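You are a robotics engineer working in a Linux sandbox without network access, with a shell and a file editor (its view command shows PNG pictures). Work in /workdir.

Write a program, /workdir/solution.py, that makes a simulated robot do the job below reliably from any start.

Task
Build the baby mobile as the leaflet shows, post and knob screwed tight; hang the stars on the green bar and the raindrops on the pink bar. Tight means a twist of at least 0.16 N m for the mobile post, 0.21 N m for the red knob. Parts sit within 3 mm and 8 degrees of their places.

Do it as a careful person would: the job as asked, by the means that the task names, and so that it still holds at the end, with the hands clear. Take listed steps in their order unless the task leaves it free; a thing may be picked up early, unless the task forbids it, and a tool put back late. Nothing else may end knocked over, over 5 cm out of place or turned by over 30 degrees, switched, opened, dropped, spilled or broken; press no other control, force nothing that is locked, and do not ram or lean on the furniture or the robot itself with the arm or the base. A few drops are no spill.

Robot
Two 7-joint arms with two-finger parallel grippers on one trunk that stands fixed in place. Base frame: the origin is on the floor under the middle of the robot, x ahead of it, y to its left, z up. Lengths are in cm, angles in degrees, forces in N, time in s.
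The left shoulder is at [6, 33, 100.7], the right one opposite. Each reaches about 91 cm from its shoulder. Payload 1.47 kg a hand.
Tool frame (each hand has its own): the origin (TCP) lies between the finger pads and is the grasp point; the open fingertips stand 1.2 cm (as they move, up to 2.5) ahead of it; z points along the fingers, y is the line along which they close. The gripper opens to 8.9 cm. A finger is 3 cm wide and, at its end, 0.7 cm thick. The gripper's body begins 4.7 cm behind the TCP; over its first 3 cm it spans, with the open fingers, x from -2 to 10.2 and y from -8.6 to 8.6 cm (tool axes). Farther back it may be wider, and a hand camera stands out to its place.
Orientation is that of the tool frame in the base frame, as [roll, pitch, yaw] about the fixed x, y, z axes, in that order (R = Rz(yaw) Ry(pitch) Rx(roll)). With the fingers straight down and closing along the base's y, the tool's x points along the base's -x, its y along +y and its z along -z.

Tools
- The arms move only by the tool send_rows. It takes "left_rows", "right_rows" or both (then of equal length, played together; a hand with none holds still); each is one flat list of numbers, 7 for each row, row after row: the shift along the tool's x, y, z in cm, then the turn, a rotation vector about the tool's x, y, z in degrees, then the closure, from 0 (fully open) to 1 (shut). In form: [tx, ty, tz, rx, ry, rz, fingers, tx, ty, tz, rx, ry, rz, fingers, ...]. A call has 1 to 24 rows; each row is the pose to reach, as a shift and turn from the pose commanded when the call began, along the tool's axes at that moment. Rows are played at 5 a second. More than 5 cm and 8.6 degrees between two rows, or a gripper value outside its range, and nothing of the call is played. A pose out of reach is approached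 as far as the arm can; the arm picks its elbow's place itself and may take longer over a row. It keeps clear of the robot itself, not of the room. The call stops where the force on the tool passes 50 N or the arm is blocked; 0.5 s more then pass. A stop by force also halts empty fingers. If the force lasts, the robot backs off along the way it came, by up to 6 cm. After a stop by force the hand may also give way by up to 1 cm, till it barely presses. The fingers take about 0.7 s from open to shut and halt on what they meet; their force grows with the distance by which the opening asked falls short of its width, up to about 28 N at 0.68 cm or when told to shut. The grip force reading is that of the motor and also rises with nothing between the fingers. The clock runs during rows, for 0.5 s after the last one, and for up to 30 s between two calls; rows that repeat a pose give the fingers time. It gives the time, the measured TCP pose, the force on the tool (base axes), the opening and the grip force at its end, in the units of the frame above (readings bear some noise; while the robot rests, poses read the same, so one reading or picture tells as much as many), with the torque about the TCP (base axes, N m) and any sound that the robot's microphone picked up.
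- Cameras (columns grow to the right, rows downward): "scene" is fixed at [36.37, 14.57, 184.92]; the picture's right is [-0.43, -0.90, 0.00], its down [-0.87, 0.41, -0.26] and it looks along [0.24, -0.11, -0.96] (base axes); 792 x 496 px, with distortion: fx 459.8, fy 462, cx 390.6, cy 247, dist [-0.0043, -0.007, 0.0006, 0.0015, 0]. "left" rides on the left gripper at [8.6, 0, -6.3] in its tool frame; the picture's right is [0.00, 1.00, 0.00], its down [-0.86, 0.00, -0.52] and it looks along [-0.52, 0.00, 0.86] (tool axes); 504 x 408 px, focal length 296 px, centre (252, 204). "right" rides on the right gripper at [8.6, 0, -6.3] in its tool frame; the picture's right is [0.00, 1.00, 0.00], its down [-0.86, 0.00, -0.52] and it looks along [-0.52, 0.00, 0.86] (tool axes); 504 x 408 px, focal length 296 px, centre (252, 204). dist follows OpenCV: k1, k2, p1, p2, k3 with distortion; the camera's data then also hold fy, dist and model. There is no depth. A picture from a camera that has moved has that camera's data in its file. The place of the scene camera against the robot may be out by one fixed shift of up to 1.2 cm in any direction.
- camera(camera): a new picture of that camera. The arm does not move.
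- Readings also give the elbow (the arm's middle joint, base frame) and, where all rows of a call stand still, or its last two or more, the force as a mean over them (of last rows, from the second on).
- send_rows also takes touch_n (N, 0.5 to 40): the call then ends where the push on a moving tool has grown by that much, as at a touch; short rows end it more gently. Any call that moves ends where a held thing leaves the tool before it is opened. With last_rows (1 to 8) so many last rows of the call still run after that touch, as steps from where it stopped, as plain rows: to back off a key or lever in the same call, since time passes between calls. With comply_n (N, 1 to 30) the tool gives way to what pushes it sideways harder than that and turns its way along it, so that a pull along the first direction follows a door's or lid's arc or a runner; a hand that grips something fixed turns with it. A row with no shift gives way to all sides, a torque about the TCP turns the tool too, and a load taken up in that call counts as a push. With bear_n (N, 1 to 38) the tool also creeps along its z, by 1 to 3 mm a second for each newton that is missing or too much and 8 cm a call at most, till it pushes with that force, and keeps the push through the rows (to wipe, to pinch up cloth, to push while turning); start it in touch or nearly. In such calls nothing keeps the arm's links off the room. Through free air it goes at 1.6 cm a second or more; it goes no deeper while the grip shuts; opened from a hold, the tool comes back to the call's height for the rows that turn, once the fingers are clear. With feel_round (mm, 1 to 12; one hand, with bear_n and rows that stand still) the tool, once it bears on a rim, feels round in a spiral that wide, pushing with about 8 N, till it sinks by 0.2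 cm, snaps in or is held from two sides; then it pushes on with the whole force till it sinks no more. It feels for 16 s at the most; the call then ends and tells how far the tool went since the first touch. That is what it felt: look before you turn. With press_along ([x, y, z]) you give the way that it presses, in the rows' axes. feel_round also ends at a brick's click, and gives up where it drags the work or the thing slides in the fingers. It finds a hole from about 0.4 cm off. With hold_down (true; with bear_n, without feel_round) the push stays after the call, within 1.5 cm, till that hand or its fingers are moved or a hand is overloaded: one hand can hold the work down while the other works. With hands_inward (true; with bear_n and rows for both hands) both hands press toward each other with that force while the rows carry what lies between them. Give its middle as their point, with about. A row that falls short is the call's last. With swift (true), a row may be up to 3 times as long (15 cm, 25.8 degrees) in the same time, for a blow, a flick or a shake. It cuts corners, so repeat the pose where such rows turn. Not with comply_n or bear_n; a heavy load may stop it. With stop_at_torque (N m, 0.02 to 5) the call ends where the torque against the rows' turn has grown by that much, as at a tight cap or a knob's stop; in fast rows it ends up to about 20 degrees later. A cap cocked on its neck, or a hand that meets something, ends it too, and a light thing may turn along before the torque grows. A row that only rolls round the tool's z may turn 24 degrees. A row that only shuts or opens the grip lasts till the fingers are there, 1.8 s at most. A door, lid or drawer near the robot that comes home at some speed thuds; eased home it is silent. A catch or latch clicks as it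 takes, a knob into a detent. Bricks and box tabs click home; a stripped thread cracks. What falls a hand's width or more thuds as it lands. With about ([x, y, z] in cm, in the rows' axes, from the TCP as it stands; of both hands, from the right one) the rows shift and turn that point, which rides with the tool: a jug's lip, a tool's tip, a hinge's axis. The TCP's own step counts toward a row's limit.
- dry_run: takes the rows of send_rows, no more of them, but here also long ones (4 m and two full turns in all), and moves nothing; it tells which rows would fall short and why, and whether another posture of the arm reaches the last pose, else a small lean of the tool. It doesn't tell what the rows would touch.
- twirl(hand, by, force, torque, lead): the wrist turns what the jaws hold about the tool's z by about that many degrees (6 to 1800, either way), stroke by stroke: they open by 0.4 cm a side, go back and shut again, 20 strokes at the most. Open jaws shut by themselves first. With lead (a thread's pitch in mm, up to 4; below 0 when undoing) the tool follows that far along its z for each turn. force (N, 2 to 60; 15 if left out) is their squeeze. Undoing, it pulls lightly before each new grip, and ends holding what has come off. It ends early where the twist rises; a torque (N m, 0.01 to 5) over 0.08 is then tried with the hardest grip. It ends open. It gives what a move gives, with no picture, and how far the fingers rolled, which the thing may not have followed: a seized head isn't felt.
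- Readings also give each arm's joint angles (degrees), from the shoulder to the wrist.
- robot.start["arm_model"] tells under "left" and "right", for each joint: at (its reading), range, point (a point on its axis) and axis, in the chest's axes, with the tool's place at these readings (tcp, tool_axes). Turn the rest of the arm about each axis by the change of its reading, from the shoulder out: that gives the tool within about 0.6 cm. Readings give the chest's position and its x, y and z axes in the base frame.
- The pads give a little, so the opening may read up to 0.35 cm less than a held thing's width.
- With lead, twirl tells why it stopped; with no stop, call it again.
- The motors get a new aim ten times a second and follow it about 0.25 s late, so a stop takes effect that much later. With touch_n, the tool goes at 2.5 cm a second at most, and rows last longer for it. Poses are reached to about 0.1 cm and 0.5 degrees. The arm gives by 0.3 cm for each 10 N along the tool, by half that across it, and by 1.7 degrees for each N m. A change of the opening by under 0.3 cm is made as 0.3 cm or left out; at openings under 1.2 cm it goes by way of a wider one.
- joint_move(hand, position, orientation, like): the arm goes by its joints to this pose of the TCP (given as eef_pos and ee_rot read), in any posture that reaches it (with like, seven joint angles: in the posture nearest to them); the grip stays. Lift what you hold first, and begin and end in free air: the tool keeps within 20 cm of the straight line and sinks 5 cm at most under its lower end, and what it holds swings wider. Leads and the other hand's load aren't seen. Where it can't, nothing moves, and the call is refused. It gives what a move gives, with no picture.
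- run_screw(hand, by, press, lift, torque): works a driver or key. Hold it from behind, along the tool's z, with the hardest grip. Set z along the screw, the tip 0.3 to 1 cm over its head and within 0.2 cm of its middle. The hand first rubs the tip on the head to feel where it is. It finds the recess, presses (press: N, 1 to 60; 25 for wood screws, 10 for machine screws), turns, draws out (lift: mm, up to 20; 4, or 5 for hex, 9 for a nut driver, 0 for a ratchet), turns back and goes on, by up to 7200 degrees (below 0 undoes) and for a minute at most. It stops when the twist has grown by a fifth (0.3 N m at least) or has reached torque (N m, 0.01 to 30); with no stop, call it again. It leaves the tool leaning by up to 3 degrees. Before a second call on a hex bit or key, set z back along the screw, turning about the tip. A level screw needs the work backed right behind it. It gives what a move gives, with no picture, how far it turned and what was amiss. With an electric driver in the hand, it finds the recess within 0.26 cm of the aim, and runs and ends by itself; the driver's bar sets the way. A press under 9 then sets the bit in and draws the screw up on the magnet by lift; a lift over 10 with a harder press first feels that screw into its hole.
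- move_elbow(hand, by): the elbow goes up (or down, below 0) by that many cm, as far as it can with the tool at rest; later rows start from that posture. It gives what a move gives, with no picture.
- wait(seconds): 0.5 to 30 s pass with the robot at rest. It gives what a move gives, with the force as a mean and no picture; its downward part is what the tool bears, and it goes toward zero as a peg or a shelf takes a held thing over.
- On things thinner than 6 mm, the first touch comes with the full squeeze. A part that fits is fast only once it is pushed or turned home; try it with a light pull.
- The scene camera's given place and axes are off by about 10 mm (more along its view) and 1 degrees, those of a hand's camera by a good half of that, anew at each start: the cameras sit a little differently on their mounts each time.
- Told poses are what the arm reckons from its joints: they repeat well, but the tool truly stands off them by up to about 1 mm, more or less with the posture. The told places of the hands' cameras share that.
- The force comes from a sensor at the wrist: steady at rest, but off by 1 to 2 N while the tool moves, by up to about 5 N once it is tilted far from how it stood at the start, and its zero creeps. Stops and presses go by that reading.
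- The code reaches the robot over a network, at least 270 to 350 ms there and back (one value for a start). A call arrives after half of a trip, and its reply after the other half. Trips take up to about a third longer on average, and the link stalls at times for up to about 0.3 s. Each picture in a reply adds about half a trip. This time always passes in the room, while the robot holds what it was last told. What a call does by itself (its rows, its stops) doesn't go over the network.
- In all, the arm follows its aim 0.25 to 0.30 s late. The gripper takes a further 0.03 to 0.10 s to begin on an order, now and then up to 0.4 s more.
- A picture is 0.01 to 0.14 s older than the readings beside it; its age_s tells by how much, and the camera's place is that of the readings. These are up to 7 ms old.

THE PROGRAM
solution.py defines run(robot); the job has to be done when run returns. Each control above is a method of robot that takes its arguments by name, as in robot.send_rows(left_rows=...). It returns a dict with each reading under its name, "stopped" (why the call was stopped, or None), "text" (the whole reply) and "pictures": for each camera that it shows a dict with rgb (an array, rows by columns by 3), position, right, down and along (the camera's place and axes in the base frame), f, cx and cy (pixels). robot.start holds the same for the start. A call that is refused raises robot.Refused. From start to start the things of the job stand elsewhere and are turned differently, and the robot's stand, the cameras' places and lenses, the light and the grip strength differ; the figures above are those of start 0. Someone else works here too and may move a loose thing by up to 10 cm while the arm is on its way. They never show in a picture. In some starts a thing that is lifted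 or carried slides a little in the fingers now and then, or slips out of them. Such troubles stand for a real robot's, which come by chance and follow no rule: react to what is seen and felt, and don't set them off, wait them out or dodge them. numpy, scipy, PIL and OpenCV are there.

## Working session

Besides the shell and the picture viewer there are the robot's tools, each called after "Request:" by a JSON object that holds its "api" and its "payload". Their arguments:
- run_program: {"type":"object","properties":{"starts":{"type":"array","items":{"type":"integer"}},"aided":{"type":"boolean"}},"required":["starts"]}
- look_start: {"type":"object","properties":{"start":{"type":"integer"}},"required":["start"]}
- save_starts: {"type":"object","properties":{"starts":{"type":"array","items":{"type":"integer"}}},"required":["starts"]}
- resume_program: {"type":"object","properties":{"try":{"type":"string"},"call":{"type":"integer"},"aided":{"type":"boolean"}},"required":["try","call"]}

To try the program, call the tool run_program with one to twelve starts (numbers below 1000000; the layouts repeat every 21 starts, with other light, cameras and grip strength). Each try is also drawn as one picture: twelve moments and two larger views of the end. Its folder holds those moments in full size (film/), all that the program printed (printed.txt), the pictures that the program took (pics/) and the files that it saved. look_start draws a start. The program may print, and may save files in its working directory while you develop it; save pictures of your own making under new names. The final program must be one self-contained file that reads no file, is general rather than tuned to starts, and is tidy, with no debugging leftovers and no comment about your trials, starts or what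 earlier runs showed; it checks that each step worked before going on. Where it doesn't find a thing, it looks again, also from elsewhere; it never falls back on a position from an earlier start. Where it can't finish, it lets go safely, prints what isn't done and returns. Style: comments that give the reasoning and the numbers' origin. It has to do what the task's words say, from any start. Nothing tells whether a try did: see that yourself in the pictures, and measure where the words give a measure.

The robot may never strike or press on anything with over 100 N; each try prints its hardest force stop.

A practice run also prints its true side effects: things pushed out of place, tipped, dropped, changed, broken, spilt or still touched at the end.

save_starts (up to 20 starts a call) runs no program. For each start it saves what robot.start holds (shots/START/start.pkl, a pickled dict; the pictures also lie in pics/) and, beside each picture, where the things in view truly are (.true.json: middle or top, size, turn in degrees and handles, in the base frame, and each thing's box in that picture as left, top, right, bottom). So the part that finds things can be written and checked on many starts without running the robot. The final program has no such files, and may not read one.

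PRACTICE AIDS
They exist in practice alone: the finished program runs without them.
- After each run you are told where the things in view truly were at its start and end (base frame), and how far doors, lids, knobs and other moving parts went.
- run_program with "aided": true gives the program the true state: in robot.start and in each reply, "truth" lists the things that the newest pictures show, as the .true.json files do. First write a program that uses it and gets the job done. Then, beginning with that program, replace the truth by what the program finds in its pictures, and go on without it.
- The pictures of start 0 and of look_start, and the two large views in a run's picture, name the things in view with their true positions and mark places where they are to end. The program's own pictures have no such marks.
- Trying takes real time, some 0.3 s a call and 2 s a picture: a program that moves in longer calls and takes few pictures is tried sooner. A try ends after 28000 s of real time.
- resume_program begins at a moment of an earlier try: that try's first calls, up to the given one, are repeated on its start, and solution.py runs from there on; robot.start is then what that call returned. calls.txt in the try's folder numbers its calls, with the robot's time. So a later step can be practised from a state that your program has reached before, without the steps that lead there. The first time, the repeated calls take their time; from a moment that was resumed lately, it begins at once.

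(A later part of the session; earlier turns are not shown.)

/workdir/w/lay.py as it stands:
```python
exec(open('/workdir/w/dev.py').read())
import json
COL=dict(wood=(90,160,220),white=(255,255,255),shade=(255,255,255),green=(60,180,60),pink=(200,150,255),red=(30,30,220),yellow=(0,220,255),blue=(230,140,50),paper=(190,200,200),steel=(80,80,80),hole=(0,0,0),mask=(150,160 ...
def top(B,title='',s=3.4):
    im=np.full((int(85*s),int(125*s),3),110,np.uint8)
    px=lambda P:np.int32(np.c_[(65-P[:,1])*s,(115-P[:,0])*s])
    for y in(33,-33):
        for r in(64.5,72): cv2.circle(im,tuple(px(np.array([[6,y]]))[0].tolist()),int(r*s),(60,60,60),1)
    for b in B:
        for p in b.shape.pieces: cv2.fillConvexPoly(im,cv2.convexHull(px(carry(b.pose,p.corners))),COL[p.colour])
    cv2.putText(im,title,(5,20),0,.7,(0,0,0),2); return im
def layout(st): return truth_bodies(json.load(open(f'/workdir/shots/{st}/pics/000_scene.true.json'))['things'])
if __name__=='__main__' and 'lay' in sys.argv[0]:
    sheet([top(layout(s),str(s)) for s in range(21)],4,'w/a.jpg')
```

```bash
cd /workdir; cat m/4_bench.py; cat w/mock.py; cat w/drop.py
```

```text
# ---------------------------------------------------------------- knowing where things are

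SPOTS = grid(115, 0.6)[in_work_area(grid(115, 0.6))] + TABLE * Z
CLOSE = 0.55  # the share of an outline that has to lie on edges for a fit to be believed


class Bench:
    """The two arms, and what is known about the things on the table."""

    def __init__(self, robot):
        self.robot = robot
        self.arms = [Arm(robot, 'left'), Arm(robot, 'right')]
        self.scene_camera = Camera(robot.start['pictures']['scene'])
        self.leaflet, self.mobile = Body('leaflet', LEAFLET), Body('foot', FOOT)
        self.post, self.drum, self.knob = Body('post', POST), Body('drum', DRUM), Body('knob', KNOB)
        self.green, self.pink = Body('green bar', GREEN), Body('pink bar', PINK)
        # Large things come first, so that small ones are not sought in their colours.
        self.bodies = [self.leaflet, self.mobile, self.green, self.pink, self.post,
                       Body('star', STAR), Body('star', STAR), Body('raindrop', RAINDROP),
                       Body('raindrop', RAINDROP), self.knob, self.drum]
        self.table = None
        self.hung = {}  # ornament: seat

    def others(self, *bodies):
        return [b for b in self.bodies if b.pose is not None and not b.holder and b not in bodies]

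    def hiding(self, body):
        """All that may hide the body from a hand's camera."""
        return self.others(body) + [a.held for a in self.arms if a.held and a.held is not body]

    def free_seats(self, shape):
        return [seat for seat in PLACES[shape] if not any(np.allclose(seat, s) for s in self.hung.values())]

    def off_table(self, points):
        """How far points are outside the part of the table that is known to be there."""
        return (points[..., :2] @ self.table[:, :2].T + self.table[:, 2]).max(-1)

    def hazard(self, points):
        """A price for having a part over these points: what falls off the table is lost for good."""
        return np.maximum(self.off_table(points) + 8, 0)

    def nearest_arm(self, point):
        return min(self.arms, key=lambda arm: level_distance(arm.chain.shoulder, point))

    # ------------------------------------------------------------ going places

    def go(self, arm, goal):
        """Moves an arm clear of everything, once the other one is out of its way."""
        for other in self.arms:
            if other is not arm:
                self.park(other)
        self.travel(arm, goal)

    def travel(self, arm, goal):
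        rows = arm.route(goal, Room(self.others()), self.hazard)
        if rows is None:
            arm.missed.append(goal)
            raise Trouble(f'the {arm.side} arm has no free way')
        arm.play(rows)
        if abs(arm.joints[2]) > 25:  # the elbow has swung out on the way
            arm.read(self.robot.move_elbow(hand=arm.side, by=15))

    def park(self, arm):
        if not arm.parked:
            self.travel(arm, arm.parking)
            arm.park()

    # ------------------------------------------------------------ looking

    def scene(self):
        return View(self.robot.camera(camera='scene')['pictures']['scene'], self.scene_camera)

    def sought(self, body, views, others, near=None, reach=15):
        """The best Fit of the body near a point or anywhere, or None."""
        spots = SPOTS if near is None else SPOTS[level_distance(SPOTS, near) < reach]
        if body is not self.mobile:
            if self.mobile.pose is not None:  # it may have fallen on the foot
                spots = spots + np.outer(level_distance(spots, place(self.mobile.pose)) < 6.5, 2.4 * Z)
            return locate(body, views, others, spots)
        result = locate(Body('foot', FOOT), views, others, spots)
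        if result is None or body.shape is FOOT:
            return result
        return self.turned(shift(place(result.body.pose) - place(body.pose)) @ body.pose, views, others)

    def turned(self, pose, views, others):
        """The best Fit of the mobile at this place, whichever way its bars point by now."""
        yaws = [0] if self.green in self.bodies else range(-90, 90, 15)
        return max((fit([self.mobile.at(each)], [STANDING], views, others, (2, 1, 0.5, 0.15))[0]
                    for each in pose @ turns(Z, yaws)), key=lambda each: each.worth)

    def believe(self, body, result, sure=True):
        """Takes over a fitted pose: for sure if the edges support it, else only as a hint."""
        if result is None or sure and result.support < CLOSE:
            return False
        body.pose, body.sure = result.body.pose, sure
        if body is self.mobile:
            body.pose = frame(Z, body.pose[:3, 0], place(body.pose) * (X + Y) + TABLE * Z)
        return True

    def survey(self):
        """Finds everything, and learns how the three cameras really sit."""
        for arm in self.arms:
            arm.park()
            arm.fingers(OPEN)
        scene = self.scene()
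        for body in self.bodies:
            self.believe(body, self.sought(body, [scene], self.others(body)), sure=False)
        views = [view for arm in self.arms for view in self.calibrate(arm)]
        for body in self.bodies[1:]:
            near = None if body.pose is None else body.middle
            nearest = views if near is None else sorted(
                views, key=lambda view: level_distance(place(view.tool), near))[:4]
            seen = [b for b in self.others(body) if b.sure or b is self.leaflet]
            self.believe(body, self.sought(body, nearest, seen, near, 7))
        seen = [body for body in self.bodies if body.sure]
        if len(seen) < 5:
            raise Trouble('too few parts are in sight')
        fit(seen, [FIXED] * len(seen), [scene], (), (4, 3, 2, 1.2, 0.6, 0.3), self.scene_camera)
        if not any(self.believe(self.leaflet, self.sought(self.leaflet, each, seen), sure=False)
                   for each in ([scene], views)):
            raise Trouble('the leaflet is not in sight')
        base = carry(self.leaflet.pose, np.array([(x, y, 0) for x in (-19, 19) for y in (2, 17)]))
        self.table = table_sides(scene, np.vstack([base, *(body.middle for body in seen)]))

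    def find_rest(self):
        """Seeks afresh what the hands have not seen yet; its first sighting may have been wrong."""
        rest = [body for body in self.bodies[1:] if not body.sure]
        for body in rest:
            body.pose = None
        for body in rest:
            self.find(body)

    def calibrate(self, arm):
        """Four views from one spot, a quarter roll apart.

        The camera's error turns with the hand while the parts stay put, so the fit can tell the
        two apart. The fingers, whose place is known, tie the camera to the tool.
        """
        middles = np.array([b.middle for b in self.others(self.leaflet)] + [65 * X])
        out = middles[np.argsort(level_distance(middles, arm.chain.shoulder))[:5]].mean(0)
        out = (out - arm.chain.shoulder) * (X + Y)
        spot = arm.chain.shoulder * (X + Y) + unit(out) * min(norm(out), 56) + (TABLE + 24) * Z
        self.go(arm, arm.upright(spot, -135))
        views = [arm.look()]
        for _ in range(3):
            arm.roll_to(arm.pose @ turn(90 * Z), 90)
            views.append(arm.look())
        fingers, bare = views[0].fingers, [view.without_fingers() for view in views]
        fit(fingers, [FIXED] * 2, bare, (), (1.6, 1.2, 0.6, 0.3, 0.15), arm.camera)
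        seen = []
        for body in self.others(self.leaflet):
            result = self.sought(body, views, seen + [b for b in self.others() if b is self.leaflet],
                                 body.middle, 7)
            seen += [result.body] if result else []
        slacks = [LEANING if body.shape is POST else LYING for body in seen]
        fit(seen + fingers, slacks + [FIXED] * 2, bare, camera=arm.camera)
        return views

    def refresh(self, view, *apart):
        """Checks that the things in view are where they were; someone may have moved one."""
        for body in self.others(*apart):
            if not view.inside(view.project(body.middle[None]))[0]:
                continue
            result, = fit([body], [LEVEL], [view], self.hiding(body), (0.6, 0.3, 0.15))
            if result.support > CLOSE or result.bad < 40 or body is self.leaflet:
                continue
            if not self.believe(body, self.sought(body, [view], self.hiding(body), body.middle)):
                self.believe(body, self.sought(body, [self.scene()], self.others(body), body.middle),
                             sure=False)

    def sight(self, body, views):
        """Measures a loose body in close views; it is sought round its place if it is not there."""
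        result = way_up(refit(body, views, self.hiding(body)), body.pose, views, self.hiding(body))
        if result.support < 0.8:  # it may even have moved between the views
            again = self.sought(body, views[-1:], self.hiding(body), body.middle)
            if again and again.support > result.support + 0.1:
                result = again
        if not self.believe(body, result):
            body.sure = False
            raise Trouble(f'the {body.name} is not where it was')

    def inspect(self, point):
        """Views of the point from two sides, by the nearer hand."""
        arm = self.nearest_arm(point)
        out = unit((point - arm.chain.shoulder) * (X + Y))
        ways = np.vstack([frame(out * np.sin(tilt) - Z * np.cos(tilt), out) @ turns(Z, range(0, 360, 30))
                          for tilt in np.radians((0, 20, 40))])
        rays = carry(ways @ arm.camera.told, np.outer((28, 36, 48), Z))
        poses = (shift(point - rays) @ ways[:, None]).reshape(-1, 4, 4)
        lines = point - place(poses @ arm.camera.told)
        # While the place of the post or of the mobile is in doubt, the hand stays above their height.
        lowest = TABLE + (12 if self.post.sure and self.mobile.sure else 31)
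        free = (Room(self.others()).hand_gap(poses, arm.gap) > 3) & (place(poses)[:, 2] > lowest)
        prices = np.where(free, arm.strain(poses) + norm(lines) / 15, np.inf)
        views = []
        for _ in range(2):
            best = prices.argmin()
            if prices[best] < np.inf:
                self.go(arm, poses[best])
                views.append(arm.look())
                prices += 3 * ramp(angle_between(lines, lines[best]), 45, 0)
        return views

    def find(self, body):
        """Looks from the scene camera, where the body was last, then all over the table."""
        for arm in self.arms:
            self.park(arm)
        hint = self.sought(body, [self.scene()], self.others(body))
        points = [b.middle for b in (hint and hint.body, body) if b and b.pose is not None]
        points = [point * (X + Y) + TABLE * Z for point in points]
        self.believe(body, hint, sure=False)
        points += [spot for spot in grid(100, 25) + TABLE * Z if self.off_table(spot) < 12]
        for point in points:
            views = self.inspect(point)
            results = [self.sought(body, views, self.others(body))] if views else []
            if views and body is not self.mobile and level_distance(point, place(self.mobile.pose)) < 25:
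                results += self.perched(body, views)
            # Chance matches with other things' edges are worth about 1.5, true ones 4 and more.
            results = [result for result in results if result and result.worth > 2.5]
            if self.believe(body, max(results, key=lambda result: result.worth, default=None)):
                return
        raise Trouble(f'the {body.name} is nowhere to be seen')

    def perched(self, body, views):
        """Fits of the body on the mobile, where it may have landed on or over its place."""
        yaws = range(-90, 90, 15) if body in (self.green, self.pink) else [0]
        return [fit([body.at(self.mobile.pose @ shift(height * Z) @ seat @ yaw)], [LEANING], views,
                    self.others(body))[0]
                for seat in self.free_seats(body.shape) for height in (0, 1.2) for yaw in turns(Z, yaws)]
# belief-only simulation of the planner: python w/mock.py seed...   (seed%21 = layout; seed>=21: perturbed + drops)
import sys,glob,pickle,os,json,time,types,traceback
exec(open('/workdir/w/lay.py').read())
LOG=[]
def log(*a): LOG.append(' '.join(map(str,a)))
def fit(bodies,slacks,views,others=(),reaches=(),camera=None): return [Fit(b.at(b.pose),100,0,0) for b in bodies]
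_Arm=Arm
class Arm(_Arm):
    def rest(s): pass
    def look(s): return types.SimpleNamespace(camera=s.camera,tool=s.pose)
    def send(s,poses,**o):
        poses=np.array(poses); J=s.chain.follow(poses,s.joints); s.robot.rows+=len(poses)
        if J is None:
            j,st=s.chain.solve(poses[-1:])
            log('  !follow',s.side,np.round(place(poses[-1]),1),np.round(s.joints),st,[f.name for f in traceback.extract_stack()[-5:-1]])
            if st[0]==np.inf: return None
            J=j
        s.pose,s.joints=poses[-1],J[-1]
        if s.closure<1: s.gap=OPEN*(1-s.closure)
        job=s.robot.job
        if s.held and s.held is not job.mobile and len(poses)>8 and s.robot.drops and s.robot.rng.random()<0.04 and 'touch_n' not in o:
            s.robot.drops-=1; lost=s.unload(); s.gap=0
            where=place(poses[s.robot.rng.integers(len(poses))]); scatter(job,lost,where,4,s.robot.rng,True); lost.sure=False
            log('  DROP',lost.name,np.round(lost.middle),lost.shape.rest_of(lost.pose)); raise Trouble('slipped')
    def feel(s,goal,step=0.2,force=3.0):
        if step==0.12 and s.held: s.send(straight(s.pose,shift(2.5*Z)@goal,1,2),touch_n=1); return True
        s.send(straight(s.pose,goal,1,2),touch_n=1); return False
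    def grip(s,w): s.closure=1.0; s.gap=w; return True
    def park(s): s.pose=s.parking; s.joints=s.chain.solve(s.pose[None])[0][0]; s.parked=True
    def read(s,r):
        if r: _Arm.read(s,r)
        else: s.joints=s.chain.solve(s.pose[None])[0][0]
def scatter(job,b,where,r,rng,anyrest):
    room=Room(job.others(b))
    for k in range(3000):
        p=where*(X+Y)+TABLE*Z+rng.normal(size=3)*(X+Y)*(r*(1+k/100))
        rest=b.shape.rests[rng.integers(len(b.shape.rests)) if anyrest else b.shape.rest_of(b.pose)]
        if b.shape is POST: rest=POST.rests[1]
        if b.shape in (STAR,RAINDROP): rest=b.shape.rests[0]
        pose=shift(p)@turn(rng.uniform(0,360)*Z)@rest
        c=carry(pose,b.shape.centre[None])[0]
        inside=any(o.shape.distance(carry(inverse(o.pose),c[None]))[0]<0 for o in job.others(b))
        if room.body_gap(pose[None],b.shape,False)[0]>0.4 and not inside and job.off_table(p)<(-8 if b.shape is FOOT else -2) and min(level_distance(p,a.chain.shoulder) for a in job.arms)<82 and carry(inverse(job.leaflet.pose),p[None])[0,1]<-2: b.pose=pose; return
class Robot:
    class Refused(Exception): pass
    def move_elbow(s,**k): return None
_Job=Job
class Job(_Job):
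    def survey(s):
        r=s.robot; r.job=s
        for a in s.arms: a.park(); a.fingers(OPEN)
        P=pickle.load(open(f'/workdir/w/lay{r.seed%21}.pkl','rb'))
        for b in s.bodies:
            k=[n for n,p in P].index({'green bar':'green','pink bar':'pink','raindrop':'drop'}.get(b.name,b.name)); b.pose=P.pop(k)[1]; b.sure=True
        pic=r.start['pictures']['scene']; base=carry(s.leaflet.pose,np.array([(x,y,0) for x in(-19,19) for y in(2,17)]))
        s.table=table_sides(View(pic,Camera(pic)),np.vstack([base,*(b.middle for b in s.bodies[1:])]))
        if len(s.table)>200: s.table=np.array([[-1,0,51.],[1,0,-123],[0,1,-64],[0,-1,-66]])
        if r.seed>=21:
            for k in r.rng.choice(10,3,replace=False)+1: scatter(s,s.bodies[k],s.bodies[k].middle,5,r.rng,False)
        r.pics=[top(s.others(),str(r.seed),2.4)]
    def refresh(s,*a): pass
    def scene(s): return None
    def sight(s,b,v): b.sure=True
    def sought(s,b,*a): return Fit(b.at(b.pose),100,0,0)
    def perched(s,*a): return []
    def turned(s,pose,*a): return Fit(s.mobile.at(pose),100,0,0)
    def lower(s,arm,part,seat,home=0.3): arm.line(s.over_seat(part,seat,0))
    def stroke(s,part,*a): s.builder.send(s.builder.pose@turns(Z,range(20,281,20))); return 280,1.0
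    def review(s): pass
    def attempt(s,step,*a):
        def f(*a):
            t=time.process_time()
            try: step(*a)
            except Trouble as e: log('  TROUBLE',step.__name__,e,[f.name for f in traceback.extract_tb(e.__traceback__)][2:]); raise
            finally:
                if time.process_time()-t>25: log('  slow',step.__name__,round(time.process_time()-t))
        ok=_Job.attempt(s,f,*a)
        if step.__name__=='make_room' or not ok: s.robot.pics.append(top(s.others(),'' if ok else 'FAIL',2.4))
        return ok
    def set_down(s,arm,pose): b=arm.held; _Job.set_down(s,arm,pose); log('aside',b.name,arm.side[0],np.round(b.middle[:2]),b.shape.rest_of(pose))
    def push(s,b,*a): log('push',b.name,np.round(b.middle[:2])); _Job.push(s,b,*a)
    def slide_foot(s,lane): _Job.slide_foot(s,lane); log('foot',np.round(s.mobile.middle[:2]))
    def turn_mobile(s,a): log('turn',round(a)); _Job.turn_mobile(s,a)
    def give_up(s): log('FAILED')
import builtins
def print(*a,**k): pass
def go(seed):
    r=Robot(); r.seed=seed; r.start=pickle.load(open(f'/workdir/shots/{seed%21}/start.pkl','rb')); r.rows=0; r.rng=np.random.default_rng(seed); r.drops=2*(seed>=21)
    LOG.clear(); t=time.process_time()
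    try: run(r)
    except Exception: log(traceback.format_exc())
    builtins.print(f'#{seed}',f'cpu {time.process_time()-t:.0f} rows {r.rows}:','; '.join(LOG).replace('. ',' ').replace('.]',']'),flush=True)
    sheet(r.pics,3,f'/workdir/w/mock{seed}.jpg')
    return r
if __name__=='__main__' and 'mock' in sys.argv[0]:
    for s in sys.argv[1:]: go(int(s))
# dropped-part recovery in the belief-only mock: python w/drop.py part seed...
exec(open('/workdir/w/t1.py').read())
def prep(seed,name):
    j=job_of(seed%21); j.robot.rng=rng=np.random.default_rng(seed)
    sh=j.builder.chain.shoulder
    here=place(j.mobile.pose); d=level_distance(here,sh)
    if d>NEAR: j.mobile.pose=shift(unit((sh-here)*(X+Y))*(d-NEAR+0.5))@j.mobile.pose
    order=[j.post,j.drum,j.green,j.pink,j.knob]
    part={'post':j.post,'drum':j.drum,'green':j.green,'pink':j.pink,'knob':j.knob,'star':j.bodies[5],'rain':j.bodies[7]}[name]
    j.mobile.pose=j.mobile.pose@turn(rng.uniform(0,360)*Z)
    for b in order:
        if b is part: break
        j.add_to_mobile(b,PLACES[b.shape][0])
    for b in j.others(j.mobile,j.leaflet):
        if Room([j.mobile]).body_gap(b.pose[None],b.shape,False)[0]<0.6: scatter(j,b,b.middle,6,rng,False)
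    w=rng.random()**2
    scatter(j,part,place(j.mobile.pose)*(1-w)+part.middle*w,6,rng,True)
    return j,part
def one(name,seed):
    j,part=prep(seed,name); LOG.clear(); t=time.process_time()
    d=f'{name} {seed} at {np.round(part.middle[:2])} d{level_distance(part.middle,place(j.mobile.pose)):.0f} rest {part.shape.rest_of(part.pose)}'
    im=top(j.others(),f'{name} {seed}',2.4)
    step={'post':(j.screw,part,.16),'knob':(j.screw,part,.2),'star':(j.hang,STAR),'rain':(j.hang,RAINDROP)}.get(name,(j.stack,part))
    if name in('star','rain'): j.bodies.remove(j.bodies[j.bodies.index(part)+1])
    global ATTEMPTS; ATTEMPTS=3
    ok=j.attempt(*step)
    print('OK ' if ok else 'BAD',d,f'cpu {time.process_time()-t:.0f}:','; '.join(LOG).replace('. ',' ').replace('.]',']')[:700],flush=True)
    cv2.imwrite(f'/workdir/w/drop_{name}_{seed}.jpg',im)
if 'drop' in sys.argv[0]:
    for name in sys.argv[1].split(','):
        for s in range(int(sys.argv[2]),int(sys.argv[3])): one(name,s)
```

```bash
cd /workdir; cat m/0_head.py m/1_parts.py
```

```text
"""Builds the baby mobile: foot, post, drum, green bar, pink bar, knob, stars, raindrops.

Every part has a solid model. Its outline is fitted to the edges in the pictures, on the table,
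in the fingers and on the mobile. A small planner chooses arm, grip and path from those poses.
Each step looks, acts and checks; one that did not work is begun again from a fresh look.

Units are cm, degrees, N and N m. A pose is a 4 x 4 matrix; most functions also take stacks.
"""
import contextlib
import copy
import functools
import itertools
from collections import namedtuple

import cv2
import numpy as np
from scipy.spatial import ConvexHull, cKDTree
from scipy.spatial.transform import Rotation

TABLE = 74.0  # height of the table top
X, Y, Z = np.eye(3)


class Trouble(Exception):
    """An attempt did not work; its step may be begun again from a fresh look."""


# ---------------------------------------------------------------- geometry

def norm(v):
    return np.linalg.norm(v, axis=-1)


def unit(v):
    return v / np.maximum(norm(v), 1e-9)[..., None]


def ramp(value, zero, one):
    return np.clip((value - zero) / (one - zero), 0, 1)


def wrap(angle, period=360):
    return (angle + period / 2) % period - period / 2


def shift(offset):
    offset = np.asarray(offset, float)
    pose = np.tile(np.eye(4), offset.shape[:-1] + (1, 1))
    pose[..., :3, 3] = offset
    return pose


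def turn(rotation_vector):
    vector = np.asarray(rotation_vector, float)
    pose = shift(np.zeros_like(vector))
    pose[..., :3, :3] = Rotation.from_rotvec(vector, degrees=True).as_matrix()
    return pose


def turns(axis, angles):
    return turn(np.outer(angles, axis))


def swing(pose, point, rotation_vector):
    """The pose after a turn about a point, both in the outer frame."""
    return shift(point) @ turn(rotation_vector) @ shift(-point) @ pose


def frame(z, x, origin=(0, 0, 0)):
    z = unit(np.asarray(z, float))
    y = unit(np.cross(z, x))
    pose = shift(origin)
    pose[:3, :3] = np.column_stack([np.cross(y, z), y, z])
    return pose


def place(pose):
    return pose[..., :3, 3]


def rotation_vector(pose):
    return Rotation.from_matrix(pose[..., :3, :3]).as_rotvec(degrees=True)


def carry(pose, points):
    """Points of the pose's own frame, in the outer frame."""
    return points @ np.swapaxes(pose[..., :3, :3], -1, -2) + place(pose)[..., None, :]


def heading(v):
    return np.degrees(np.arctan2(v[..., 1], v[..., 0]))


def toward(angle):
    return np.array([np.cos(np.radians(angle)), np.sin(np.radians(angle)), 0])


def angle_between(a, b):
    return np.degrees(np.arccos(np.clip(np.sum(unit(a) * unit(b), -1), -1, 1)))


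def thin(points, cell):
    """Indices of one point for each grid cell."""
    return np.unique(np.floor(points / cell).astype(int), axis=0, return_index=True)[1]


def grid(reach, cell):
    """Points of a level square grid round the origin."""
    steps = np.arange(-reach, reach, cell)
    return np.stack(np.meshgrid(steps, steps, [0.0]), -1).reshape(-1, 3)


def level_distance(a, b):
    return norm((a - b)[..., :2])


inverse = np.linalg.inv


def alike(a, b, distance, angle):
    return norm(place(a) - place(b)) < distance and norm(rotation_vector(a @ inverse(b))) < angle


# ---------------------------------------------------------------- solid models

class Piece:
    """A convex solid of one colour, with sample points along its edges and on its faces."""

    def __init__(self, colour, corners):
        corners = np.asarray(corners, float)
        hull = ConvexHull(corners)
        self.colour, self.corners = colour, corners
        self.centre = corners.mean(0)
        self.radius = norm(corners - self.centre).max()
        self.planes = hull.equations[thin(hull.equations + 5e-5, 1e-4)]
        edges, skin = [], []
        for i, (triangle, neighbours) in enumerate(zip(hull.simplices, hull.neighbors)):
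            for k, j in enumerate(neighbours):
                if i < j and hull.equations[i, :3] @ hull.equations[j, :3] < 0.99999:
                    a, b = corners[np.delete(triangle, k)]
                    count = int(norm(b - a) / 0.25) + 1
                    rest = np.r_[unit(b - a), self.centre, hull.equations[i], hull.equations[j]]
                    points = a + np.outer((np.arange(count) + 0.5) / count, b - a)
                    edges.append(np.c_[points, np.tile(rest, (count, 1))])
            a, b, c = corners[triangle]
            u, v = np.meshgrid(*(np.linspace(0, 1, int(norm(side) / 0.5) + 2)
                                 for side in (b - a, c - a)))
            inside = u + v <= 1
            skin.append(a + np.outer(u[inside], b - a) + np.outer(v[inside], c - a))
        self.edges = np.vstack(edges)  # point, direction, piece's centre, the two faces' planes
        self.skin = np.vstack(skin)


def box(colour, xs, ys, zs):
    return Piece(colour, list(itertools.product(xs, ys, zs)))


def lathe(colour, profile, axis=Z, sides=24):
    """A round piece from (radius, position along the axis) pairs."""
    spokes = carry(turns(axis, np.arange(sides) * 360 / sides), Y[None])[:, 0]
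    return Piece(colour, np.vstack([r * spokes + h * axis for r, h in profile]))


def hole(radius, height):
    """The mouth of a hole, drawn as a thin disc on its face."""
    return lathe('hole', [(radius, height - 0.01), (radius, height + 0.01)])


# A place to grip: the pads close along the axis, and the fingertips reach past the point by an
# overlap between least and most. The planner prefers grips of low cost.
Grip = namedtuple('Grip', 'point axis width least most cost')
SAME, SPINS = np.eye(4)[None], turns(Z, range(0, 360, 15))


class Shape:
    """A kind of part.

    rests: turns that lay it on a stable side, those that suit the job better first.
    twins: turns that leave it as it was.
    """

    def __init__(self, colour, pieces, rests=SAME, twins=SAME, grips=()):
        self.colour, self.pieces, self.twins, self.grips = colour, pieces, twins, grips
        self.corners = np.vstack([p.corners for p in pieces])
        self.centre = (self.corners.min(0) + self.corners.max(0)) / 2
        self.radius = norm(self.corners - self.centre).max()
        self.edges = np.vstack([p.edges for p in pieces])
        self.edge_colours = np.concatenate([[p.colour] * len(p.edges) for p in pieces])
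        skin = np.vstack([p.skin for p in pieces])
        self.skin = skin[thin(skin, 0.5)]
        rests = np.array(rests) @ shift(-self.centre)
        self.rests = shift(np.outer(-carry(rests, self.corners)[..., 2].min(1), Z)) @ rests

    def distance(self, points):
        """How far the points are outside it: exact off its faces, a little short off its edges."""
        return np.min([(points @ p.planes[:, :3].T + p.planes[:, 3]).max(-1) for p in self.pieces], 0)

    def plus(self, other, pose, colour=None):
        """This shape with another one added to it."""
        added = [Piece(colour or p.colour, carry(pose, p.corners)) for p in other.pieces]
        return Shape(self.colour, self.pieces + added)

    def rest_of(self, pose):
        """The number of the rest that is nearest to this pose."""
        ups = (pose @ self.twins)[:, 2, :3]
        return int((ups @ self.rests[:, 2, :3].T).max(0).argmax())


def cross_bar(colour, notch):
    """A bar along x; its half-depth notch is on top (notch = 1) or underneath (-1)."""
    def block(xs, zs):  # with its long edges rounded
        return Piece(colour, [*itertools.product(xs, (-1.2, 1.2), np.multiply(zs, 0.88)),
                              *itertools.product(xs, (-1.12, 1.12), zs)])

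    pieces = [block((-1.225, 1.225), (0, -0.8 * notch)), hole(0.55, 0), hole(0.55, -0.8 * notch)]
    bead = [(0.43, 12.53), (0.7, 12.88), (0.71, 13.36), (0.3, 13.8)]
    for end in (-1, 1):
        pieces += [block((1.225 * end, 10 * end), (-0.8, 0.8)), lathe('wood', bead, X * end, 12),
                   lathe('wood', [(0.43, 10), (0.43, 12.6)], X * end, 12)]
    # 3.4 cm off the middle the fingers clear the other bar and leave the hole in view.
    grips = [Grip(X * x, axis, width, -0.1, 0.9, x / 3 - 1) for x in (3.4, 5.8, 8.3)
             for axis, width in ((Y, 2.4), (Z, 1.6))]
    return Shape(colour, pieces, turns(X, (0, 90, 180)), turns(Z, (0, 180)), grips)


def ornament(colour, polygons, middle, edge_rests, body_grips=()):
    """An ornament cut from 1.6 cm board: its ring round the z axis, its body toward -x."""
    ring = [[r * toward(b) for r in (1.15, 1.8) for b in (a, a + 15)] for a in range(0, 360, 15)]
    pieces = [Piece(colour, [corner + z * Z for corner in polygon for z in (-0.8, 0.8)])
              for polygon in ring + polygons]
    rests = [np.eye(4)] + [frame(-toward(a), Z).T for a in edge_rests]
    grips = [Grip(0 * X, toward(90 + a), 3.6, -0.1, 0.9, abs(a) / 40) for a in range(-45, 46, 15)]
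    grips += [Grip(middle, Z, 1.6, 0, 1.2, 1), *body_grips]
    return Shape(colour, pieces, rests, turns(X, (0, 180)), grips)


def star():
    middle = -4.17 * X
    arm = ((0, 0), (1.6, -36), (2.78, -3.5), (2.78, 3.5), (1.6, 36))
    arms = [[middle + r * toward(a + b) for r, b in arm] for a in range(0, 360, 72)]
    # Its points are farther apart than a pad is wide, so the body's edge gives no firm grip.
    return ornament('yellow', arms, middle, (180, 108))


def raindrop():
    middle = -5.45 * X
    outline = [middle + 2.3 * toward(a) for a in range(60, 301, 10)]
    outline += [-1.65 * X + y * Y for y in (-0.5, 0.5)]
    grips = [Grip(middle, toward(90 + a), 4.6, -0.1, 0.9, 0.8) for a in (-15, 0, 15)]
    return ornament('blue', [outline], middle, (82,), grips)


# Outer sizes are those of the parts; the inner ones were measured in close pictures of them.
FOOT = Shape('wood', [lathe('wood', [(7.5, 0), (7.52, 2.0), (7.2, 2.4)], sides=64),
                      lathe('steel', [(0.4, 2.4), (0.4, 3.7)], sides=12)],
             twins=SPINS, grips=[Grip(3.2 * Z, Y, 0.8, -0.25, 0.55, 0)])
# Lying, the post rests on its base and the end of its shaft. From above, the fingers only reach
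# the shaft's last centimetre before the stud meets the palm.
POST = Shape('wood', [lathe('wood', [(2.2, 0), (2.2, 1.7), (1.25, 3.0)], sides=32),
                      lathe('wood', [(1.25, 3.0), (1.25, 17.0)]),
                      lathe('wood', [(0.5, 17.0), (0.5, 21.5)], sides=16),
                      lathe('steel', [(0.37, 21.5), (0.37, 22.8)], sides=12)],
             turns(Y, (0, 93.5)), SPINS,
             [Grip(Z * h, Y, 2.5, 0.35, 1.2, abs(h - 9) / 8) for h in (4.6, 7, 9.5, 12, 14.5)]
             + [Grip(Z * 16.45, Y, 2.5, 0.5, 0.55, 1.5), Grip(Z, Y, 4.4, 0.2, 1.2, 2)])
DRUM = Shape('white', [lathe('shade', [(2.8, -1.45), (2.8, 1.45)], sides=40),
                       *(lathe('white', [(2.8, z), (2.8, 0.98 * z)], sides=40) for z in (-1.5, 1.5)),
                       hole(0.55, 1.5), hole(0.55, -1.5)],
             turns(Y, (0, 90)), np.vstack([SPINS, turn(180 * Y) @ SPINS]),
             [Grip(0 * Z, Y, 5.6, -0.3, 0.9, 0)])
# The knob also lies still on either of its two bevels.
KNOB = Shape('red', [lathe('red', [(1.06, -1.4), (1.6, -0.82), (1.6, 0.68), (0.89, 1.4)]),
                     hole(0.42, -1.4)],
             turns(Y, (0, 90, 180, 47, 134)), SPINS,
             [Grip(0 * Z, Y, 3.2, 0, 0.6, 0), Grip(0 * Z, Z, 2.8, 0.4, 1.0, 1)])
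GREEN, PINK, STAR, RAINDROP = cross_bar('green', 1), cross_bar('pink', -1), star(), raindrop()
# The leaflet is a 42 cm sheet that leans back over its base; its lower edge is the x axis.
LEAN = np.tan(np.radians(30))
LEAFLET = Shape('paper', [Piece('paper', [(x, y + (z - 0.3) * LEAN, z) for x in (-21, 21)
                                          for y in (0, 0.1) for z in (0.3, 26.5)]),
                          box('mask', (-21, 21), (0.8, 19.3), (0, 0.1))])

# Where each part belongs in the foot's frame, from stacking their heights. The leaflet shows each
# ring midway between the bar's end and the bead; its middle hangs 0.72 cm under the peg's axis.
PLAY = 0.72
HUNG = turns(Z, (0, 180, 90, 270)) @ frame(X, Z, (11.26, 0, 23.2 - PLAY))
PLACES = {POST: [shift(2.4 * Z)], DRUM: [shift(20.9 * Z)], GREEN: [shift(23.2 * Z)],
          PINK: [shift(23.2 * Z) @ turn(90 * Z)], KNOB: [shift(25.4 * Z)],
          STAR: HUNG[:2], RAINDROP: HUNG[2:]}
# The room that the mobile takes up, whichever way its bars point.
ENVELOPE = Shape('mask', [lathe('mask', [(radius, low), (radius, high)])
                          for radius, low, high in ((7.5, 0, 2.4), (2.2, 0, 26.8), (13.8, 22.4, 24))])


class Body:
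    """A thing and where it is: in the base frame or, while it is held, in its tool's frame."""

    def __init__(self, name, shape, pose=None, holder=None):
        self.name, self.shape, self.pose, self.holder = name, shape, pose, holder
        self.sure = False  # whether a hand's camera has seen it there

    def at(self, pose):
        return Body(self.name, self.shape, pose, self.holder)

    def seen_from(self, view):
        """Its pose in the base frame at the time of that picture."""
        return view.tool @ self.pose if self.holder else self.pose

    @property
    def middle(self):
        return carry(self.pose, self.shape.centre[None])[0]

    @property
    def height(self):
        """Of its lowest point over the table."""
        return carry(self.pose, self.shape.corners)[:, 2].min() - TABLE

    def laid_flat(self):
        """As it would lie on the table, on the stable side that is nearest to its pose."""
        ups = (self.shape.rests[:, None] @ self.shape.twins)[..., 2, :3].reshape(-1, 3) @ self.pose[:3, :3].T
        up = ups[ups[:, 2].argmax()]
        level = self.at(swing(self.pose, self.middle, unit(np.cross(up, Z)) * angle_between(up, Z)))
        return self.at(shift(-level.height * Z) @ level.pose)


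# ---------------------------------------------------------------- the hand's own shape

OPEN = 8.88  # widest opening
PAD = 1.5    # half a finger's width


def fingertip(gap):
    """How far the fingertips stand ahead of the TCP: the linkage draws them back as it opens."""
    return np.interp(gap, (0, 1.3, 2.7, 4.5, 6.2, OPEN), (2.44, 2.51, 2.53, 2.39, 2.1, 1.26))


# Each finger as its camera sees it, from the pad's face and the tip; fitted to many pictures.
# Pieces of the colour 'mask' only hide things.
FINGERS = [Shape('black', [box('black', (-1.61, 1.61), (side * 0.055, side * 0.67), (-3.0, -0.44)),
                           box('black', (-1.39, 1.39), (side * -0.025, side * 0.055), (-5.5, -0.35)),
                           box('mask', (-1.3, 1.75), (side * 0.055, side * 1.0), (-6.5, -2.3)),
                           box('mask', (-1.0, 2.0), (side * 0.3, side * 4.5), (-8.0, -4.0))])
           for side in (-1, 1)]


def hand_balls(gap):
    """Balls (x, y, z, radius) in the tool frame that fill the hand at this opening."""
    tip, balls = fingertip(gap), []
    knuckle = np.array([np.interp(gap, (1.8, OPEN), ends) for ends in ((4.6, 7.2), (-4.7, -6.8))])
    for side in (-1, 1):
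        balls += [(x, side * (gap / 2 + y), tip, 0) for x in (-PAD, PAD) for y in (0, 0.7)]
        for xs, depths, r in (((-1.15, 0, 1.15), (0.35, 1.0), 0.35),
                              ((-0.85, 0.85), (1.7, 2.7, 3.7), 0.65)):
            balls += [(x, side * (gap / 2 + r), tip - d, r) for x in xs for d in depths]
        for y, z in np.linspace((gap / 2 + 1.6, tip - 5), knuckle, 3):
            balls.append((0, side * y, z, 1.5))
        balls += [(0, side * 2.8, -7.3, 2.6), (0, side * 1.6, -11.5, 3.8)]
    balls += [(0, 0, -7.3, 2.6), (-4.3, 0, -10.2, 2.5), (9.2, 0, -8.3, 2.1), (6.3, 0, -10.2, 1.5)]
    return np.array(balls + [(0, 0, z, 4.2) for z in (-16, -20, -24)])


class Holds(namedtuple('Holds', 'poses widths prices')):
    """Ways to hold a part: the tool's poses in the part's frame, and the widths between the pads."""

    def where(self, choice):
        return Holds(*(field[choice] for field in self))

    def dearer(self, extra):
        """With these prices added: the cheapest first, and those of infinite price left out."""
        prices = self.prices + extra
        order = np.argsort(prices)[:np.isfinite(prices).sum()]
        return Holds(self.poses, self.widths, prices).where(order)

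    @property
    def count(self):
        return len(self.prices)


@functools.cache
def holds_of(shape):
    """Each grip from every side, at several depths, in the pads' middle or toward their edges."""
    around = (turns(Y, range(0, 360, 15))[:, None] @ turns(Z, (0, 180))).reshape(-1, 4, 4)
    found = []
    for grip in shape.grips:
        facing = X if grip.axis @ Z else Z
        base = frame(facing, np.cross(grip.axis, facing), grip.point)
        balls = hand_balls(grip.width + 0.6)
        for overlap in np.arange(grip.most, grip.least - 0.01, -0.2):
            for aside in (0, -0.8, 0.8):
                poses = base @ around @ shift((aside, 0, overlap - fingertip(grip.width)))
                poses = poses[(shape.distance(carry(poses, balls[:, :3])) - balls[:, 3]).min(1) > 0.19]
                # A part's origin is its hole, which the camera should see.
                hidden = ramp(-place(inverse(poses))[:, 0], 1, 3)
                prices = grip.cost + 2 * (grip.most - overlap) + 0.8 * abs(aside) + hidden
                found += [(twin @ poses, np.full(len(poses), grip.width), prices) for twin in shape.twins]
    holds = Holds(*map(np.concatenate, zip(*found)))
    return holds.where(thin(holds.poses.reshape(-1, 16) + 0.0123, 0.05))
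```

```bash
cd /workdir; diff w/m_028/6_job.py m/6_job.py; cat w/t1.py; cat m/9_dev.py
```

```text
326d325
<         self.mobile.pose = self.mobile.pose @ turn(-angle * Z)
328c327,331
<         self.sight_mobile([arm.look()])
---
>         # The pads may have slipped, so it has turned by anything up to that angle.
>         views = [arm.look()]
>         self.believe(self.mobile, self.turned(self.mobile.pose @ turn(-angle / 2 * Z), views,
>                                               self.others(self.mobile)))
>         self.sight_mobile(views)
369,371c372,379
<         part, angle = self.choose_ornament(loose)
<         if angle and not part.holder:
<             self.turn_mobile(angle)
---
>         for _ in range(6):
>             part, angle = self.choose_ornament(loose)
>             if not angle:
>                 break
>             if part.holder:
>                 self.move_aside(part, Errand([part.holder], [], False))
>             else:  # after a larger turn, the two ends of a bar could not be told apart
>                 self.turn_mobile(min(angle, 120))
449,450c457,458
<         for arm in self.arms:
<             with contextlib.suppress(Trouble, self.robot.Refused):
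---
>         def clear():
>             for arm in self.arms:
452a461
>             for arm in self.arms:
453a463,464
> 
>         self.attempt(clear)
exec(open('/workdir/w/mock.py').read())
from builtins import print
def job_of(seed):
    r=Robot(); r.seed=seed; r.start=pickle.load(open(f'/workdir/shots/{seed%21}/start.pkl','rb')); r.rows=0; r.rng=np.random.default_rng(seed); r.drops=0
    j=Job(r); j.survey(); return j
def P(pose): return f"{np.round(place(pose),1)} z{np.round(pose[:3,2],2)} y{np.round(pose[:3,1],2)}"
if 't1' in sys.argv[0]:
  for seed,name in ((11,'post'),(5,'post'),(18,'post'),(6,'pink'),(8,'pink'),(3,'post')):
    j=job_of(seed); b=getattr(j,name); print(seed,name,b.middle,[round(level_distance(b.middle,a.chain.shoulder)) for a in j.arms])
    for arm in j.arms:
        for tag,room in (('all',Room(j.others(b))),('noleaf',Room(j.others(b,j.leaflet))),('empty',Room([]))):
            h=j.ways_to_take(arm,b,room,holds_of(b.shape)); print('  ',arm.side,tag,h.count,h.prices[:1],P(b.pose@h.poses[0]) if h.count else '')


# ================================================================ DEVELOPMENT HOOKS
import pickle as _pk, os as _os, time as _time, traceback as _tb, json as _json, inspect as _insp
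np.set_printoptions(precision=2, suppress=True, linewidth=200)
_S = dict(n=0, t=0.0, truth={}, job=None, depth=0)
_CFG = _json.load(open('/workdir/w/cfg.json'))
import builtins as _bi
def print(*a, **k):
    with open('log.txt', 'a') as f: _bi.print(*a, file=f)
def _log(*a): print(f"[{_S['n']} {_S['t']:.0f}s]", *a)
class _Robot:
    def __init__(s, r):
        s._r, s.start, s.Refused = r, r.start, r.Refused; s._note(r.start)
    def _note(s, rep):
        _S['t'] = rep.get('t', _S['t']) or _S['t']; _S['last'] = rep
        if rep.get('truth'): _S['truth'] = rep['truth']
    def __getattr__(s, name):
        f = getattr(s._r, name)
        def g(**k):
            _S['n'] += 1
            try: rep = f(**k)
            except s.Refused as e:
                _log('REFUSED', name, str(e)[:200]); raise
            s._note(rep)
            snd = [l for l in rep.get('text', '').split('\n') if 'sound' in l.lower() or 'heard' in l.lower()]
            if snd: _log('   SOUND', snd)
            odd = [l for l in rep.get('text', '').split('\n') if l and not l.startswith(('t:', 'left_', 'right_', 'chest', 'left joints', 'right joints', 'stopped', 'truth', 'heard')) and name not in ('camera', 'move_elbow')]
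            if odd: _log('   TEXT', name, str(odd)[:400])
            return rep
        return g
def _p(pose):
    r = Rotation.from_matrix(pose[:3, :3]).as_euler('xyz', degrees=True)
    return f"{place(pose)} {np.round(r, 1)}"
def _truth(body):
    key = {'foot': 'foot', 'green bar': 'green', 'pink bar': 'pink'}.get(body.name, body.name)
    T = [t for t in (_S['truth'] or []) if key in t['name']]
    if not T or body.pose is None: return ''
    pose = body.holder.pose @ body.pose if body.holder else body.pose
    c = carry(pose, (FOOT if key == 'foot' else body.shape).centre[None])[0]
    t = min(T, key=lambda t: norm(np.array(t['centre']) - c))
    return f"err {c - np.array(t['centre'])} tyaw {t['yaw']} ttilt {t.get('tilt')}"
def _wrap(cls, name, before=None, after=None):
    f = getattr(cls, name)
    def g(self, *a, **k):
        if before: before(self, *a, **k)
        t0 = _time.process_time()
        r = f(self, *a, **k)
        if after: after(self, r, *a, **k)
        if _time.process_time() - t0 > 8 and name in ('plan', 'route', 'sought', 'choose_ornament', 'check_grip'): _log('   slow', name, round(_time.process_time() - t0))
        return r
    setattr(cls, name, g)
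def _nm(a): return ' '.join(x.name if isinstance(x, Body) else x.side if isinstance(x, Arm) else f'{x:.2f}' if isinstance(x, (int, float)) else '' for x in a)
def _bel(self, r, body, result, sure=True):
    if result is None: _log('  believe', body.name, 'None')
    elif sure or not r or _CFG.get('verbose'): _log('  believe', body.name, r, f'sup {result.support:.2f} n {result.good:.0f}', _p(result.body.pose), 'held' if body.holder else '', _truth(result.body))
_wrap(Bench, 'believe', after=_bel)
for _n in 'find take clear_away move_aside set_down push slide_foot bring lower start_thread tighten turn_mobile withdraw give_up'.split():
    _wrap(Job, _n, before=lambda self, *a, _n=_n, **k: _log(_n, _nm(a)))
_wrap(Job, 'sight_mobile', after=lambda self, r, v: _log('  mobile', _p(self.mobile.pose), _truth(self.mobile)))
_wrap(Job, 'misfit', after=lambda self, r, part, seat, *a: _log('  misfit', part.name, None if r is None else _p(r), _truth(part.at(self.mobile.pose @ seat))))
_wrap(Job, 'choose_ornament', after=lambda self, r, *a: _log('  choose', r[0].name, r[0].middle, r[1]))
_wrap(Job, 'fetch', after=lambda self, r, body, e: _log('  fetched', r[0].side, 'goal tool', _p(self.over_seat(body, r[1].seat, 0)), 'in hand', _p(body.pose)))
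for _n in ('plan', 'sought'): _wrap(Job, _n)
_wrap(Job, 'check_grip', after=lambda self, r, arm, v: _log('  in hand', _p(arm.held.pose), 'first', _p(arm.first_seen), _truth(arm.held)))
cv2.setNumThreads(1)
_wrap(Arm, 'route', after=lambda self, r, goal, *a: r is None and _log('  no route', _p(goal)))
_wrap(Arm, 'grip', after=lambda self, r, w: _log('  grip', self.side, r, f'{self.gap:.2f}/{w}', _S['last'].get(self.side + '_finger_force'), _p(self.pose), 'F', self.force))
def _snd(self, r, poses, **o):
    if r or 'bear_n' in o:
        h = ''
        if self.held and self.held.shape in PLACES: h = f"h={_S['job'].height_over(self.held, PLACES[self.held.shape][0]):.2f}"
        _log('  send', {k: v for k, v in o.items() if k != 'press_along'}, (r or '')[:50], _p(self.pose), 'F', self.force, 'T', self.torque, h)
_wrap(Arm, 'send', after=_snd)
def _look(self, v):
    if _CFG.get('views'): _dump((v, [b.at(b.pose) for b in _S['job'].bodies if b.pose is not None]), f"view_{_S['n']}.pkl")
_wrap(Arm, 'look', after=_look)
def _named():
    return {k: v for k, v in globals().items() if isinstance(v, (Shape, type)) and getattr(v, '__module__', None) in (Shape.__module__, None) or isinstance(v, Shape)}
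class _P(_pk.Pickler):
    def persistent_id(s, o):
        if isinstance(o, _Robot): return 'ROBOT'
        if any(o is f for f in FINGERS): return 'F%d' % [o is f for f in FINGERS].index(True)
        return s.names.get(id(o))
def _dump(o, name):
    with open(name, 'wb') as f:
        p = _P(f); p.names = {id(v): k for k, v in _named().items()}; p.dump(o)
def _load(name, robot=None):
    class U(_pk.Unpickler):
        def persistent_load(s, k): return robot if k == 'ROBOT' else FINGERS[int(k[1])] if k in ('F0', 'F1') else globals()[k]
    return U(open(name, 'rb')).load()
_attempt = Job.attempt
def _att(self, step, *a):
    _S['job'] = self; _S['step'] = _S.get('step', -1) + 1
    if _S['step'] < _S.get('from', 0): return True
    if _S['step'] > _CFG.get('until', 99): raise SystemExit
    def logged(*a):
        _dump((self, _S['step']), f"state_{_S['n']}.pkl"); _log('=== STEP', _S['step'], step.__name__, _nm(a))
        try: return step(*a)
        except Trouble as e: _log('TROUBLE', e, '<', ' < '.join(f.name for f in _tb.extract_tb(e.__traceback__)[::-1] if f.name not in ('g', 'logged'))); raise
    return _attempt(self, logged, *a)
Job.attempt = _att
_run, _Job = run, Job
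def run(robot):
    global Job
    robot = _Robot(robot)
    if _CFG.get('resume') and robot.start.get('t', 0) > 1:
        import glob as _g
        best = None
        for f in _CFG['resume']:
            job, step = _load(f, robot)
            d = sum(norm(place(a.pose) - robot.start[a.side + '_eef_pos']) for a in job.arms)
            if best is None or d < best[0]: best = d, job, step, f
        _, job, _S['from'], f = best
        _S['n'] = int(f.split('_')[-1][:-4]); print('resumed', f, best[0])
        for a, b in zip(job.arms, job.arms[::-1]): a.read(robot.start); a.chain.neighbour = b.chain.shoulder
        if _CFG.get('exp'):
            _S['job'] = job
            try: exec(open(_CFG['exp']).read(), dict(globals(), job=job, robot=robot))
            except Exception: print(_tb.format_exc())
            return
        class Job(_Job):
            def __new__(cls, r):
                globals()['Job'] = _Job
                return job
    try: _run(robot)
    except SystemExit: pass
    except Exception: print(_tb.format_exc()); _bi.print(_tb.format_exc()[-600:])
    _log('END cpu', round(_time.process_time()))
```

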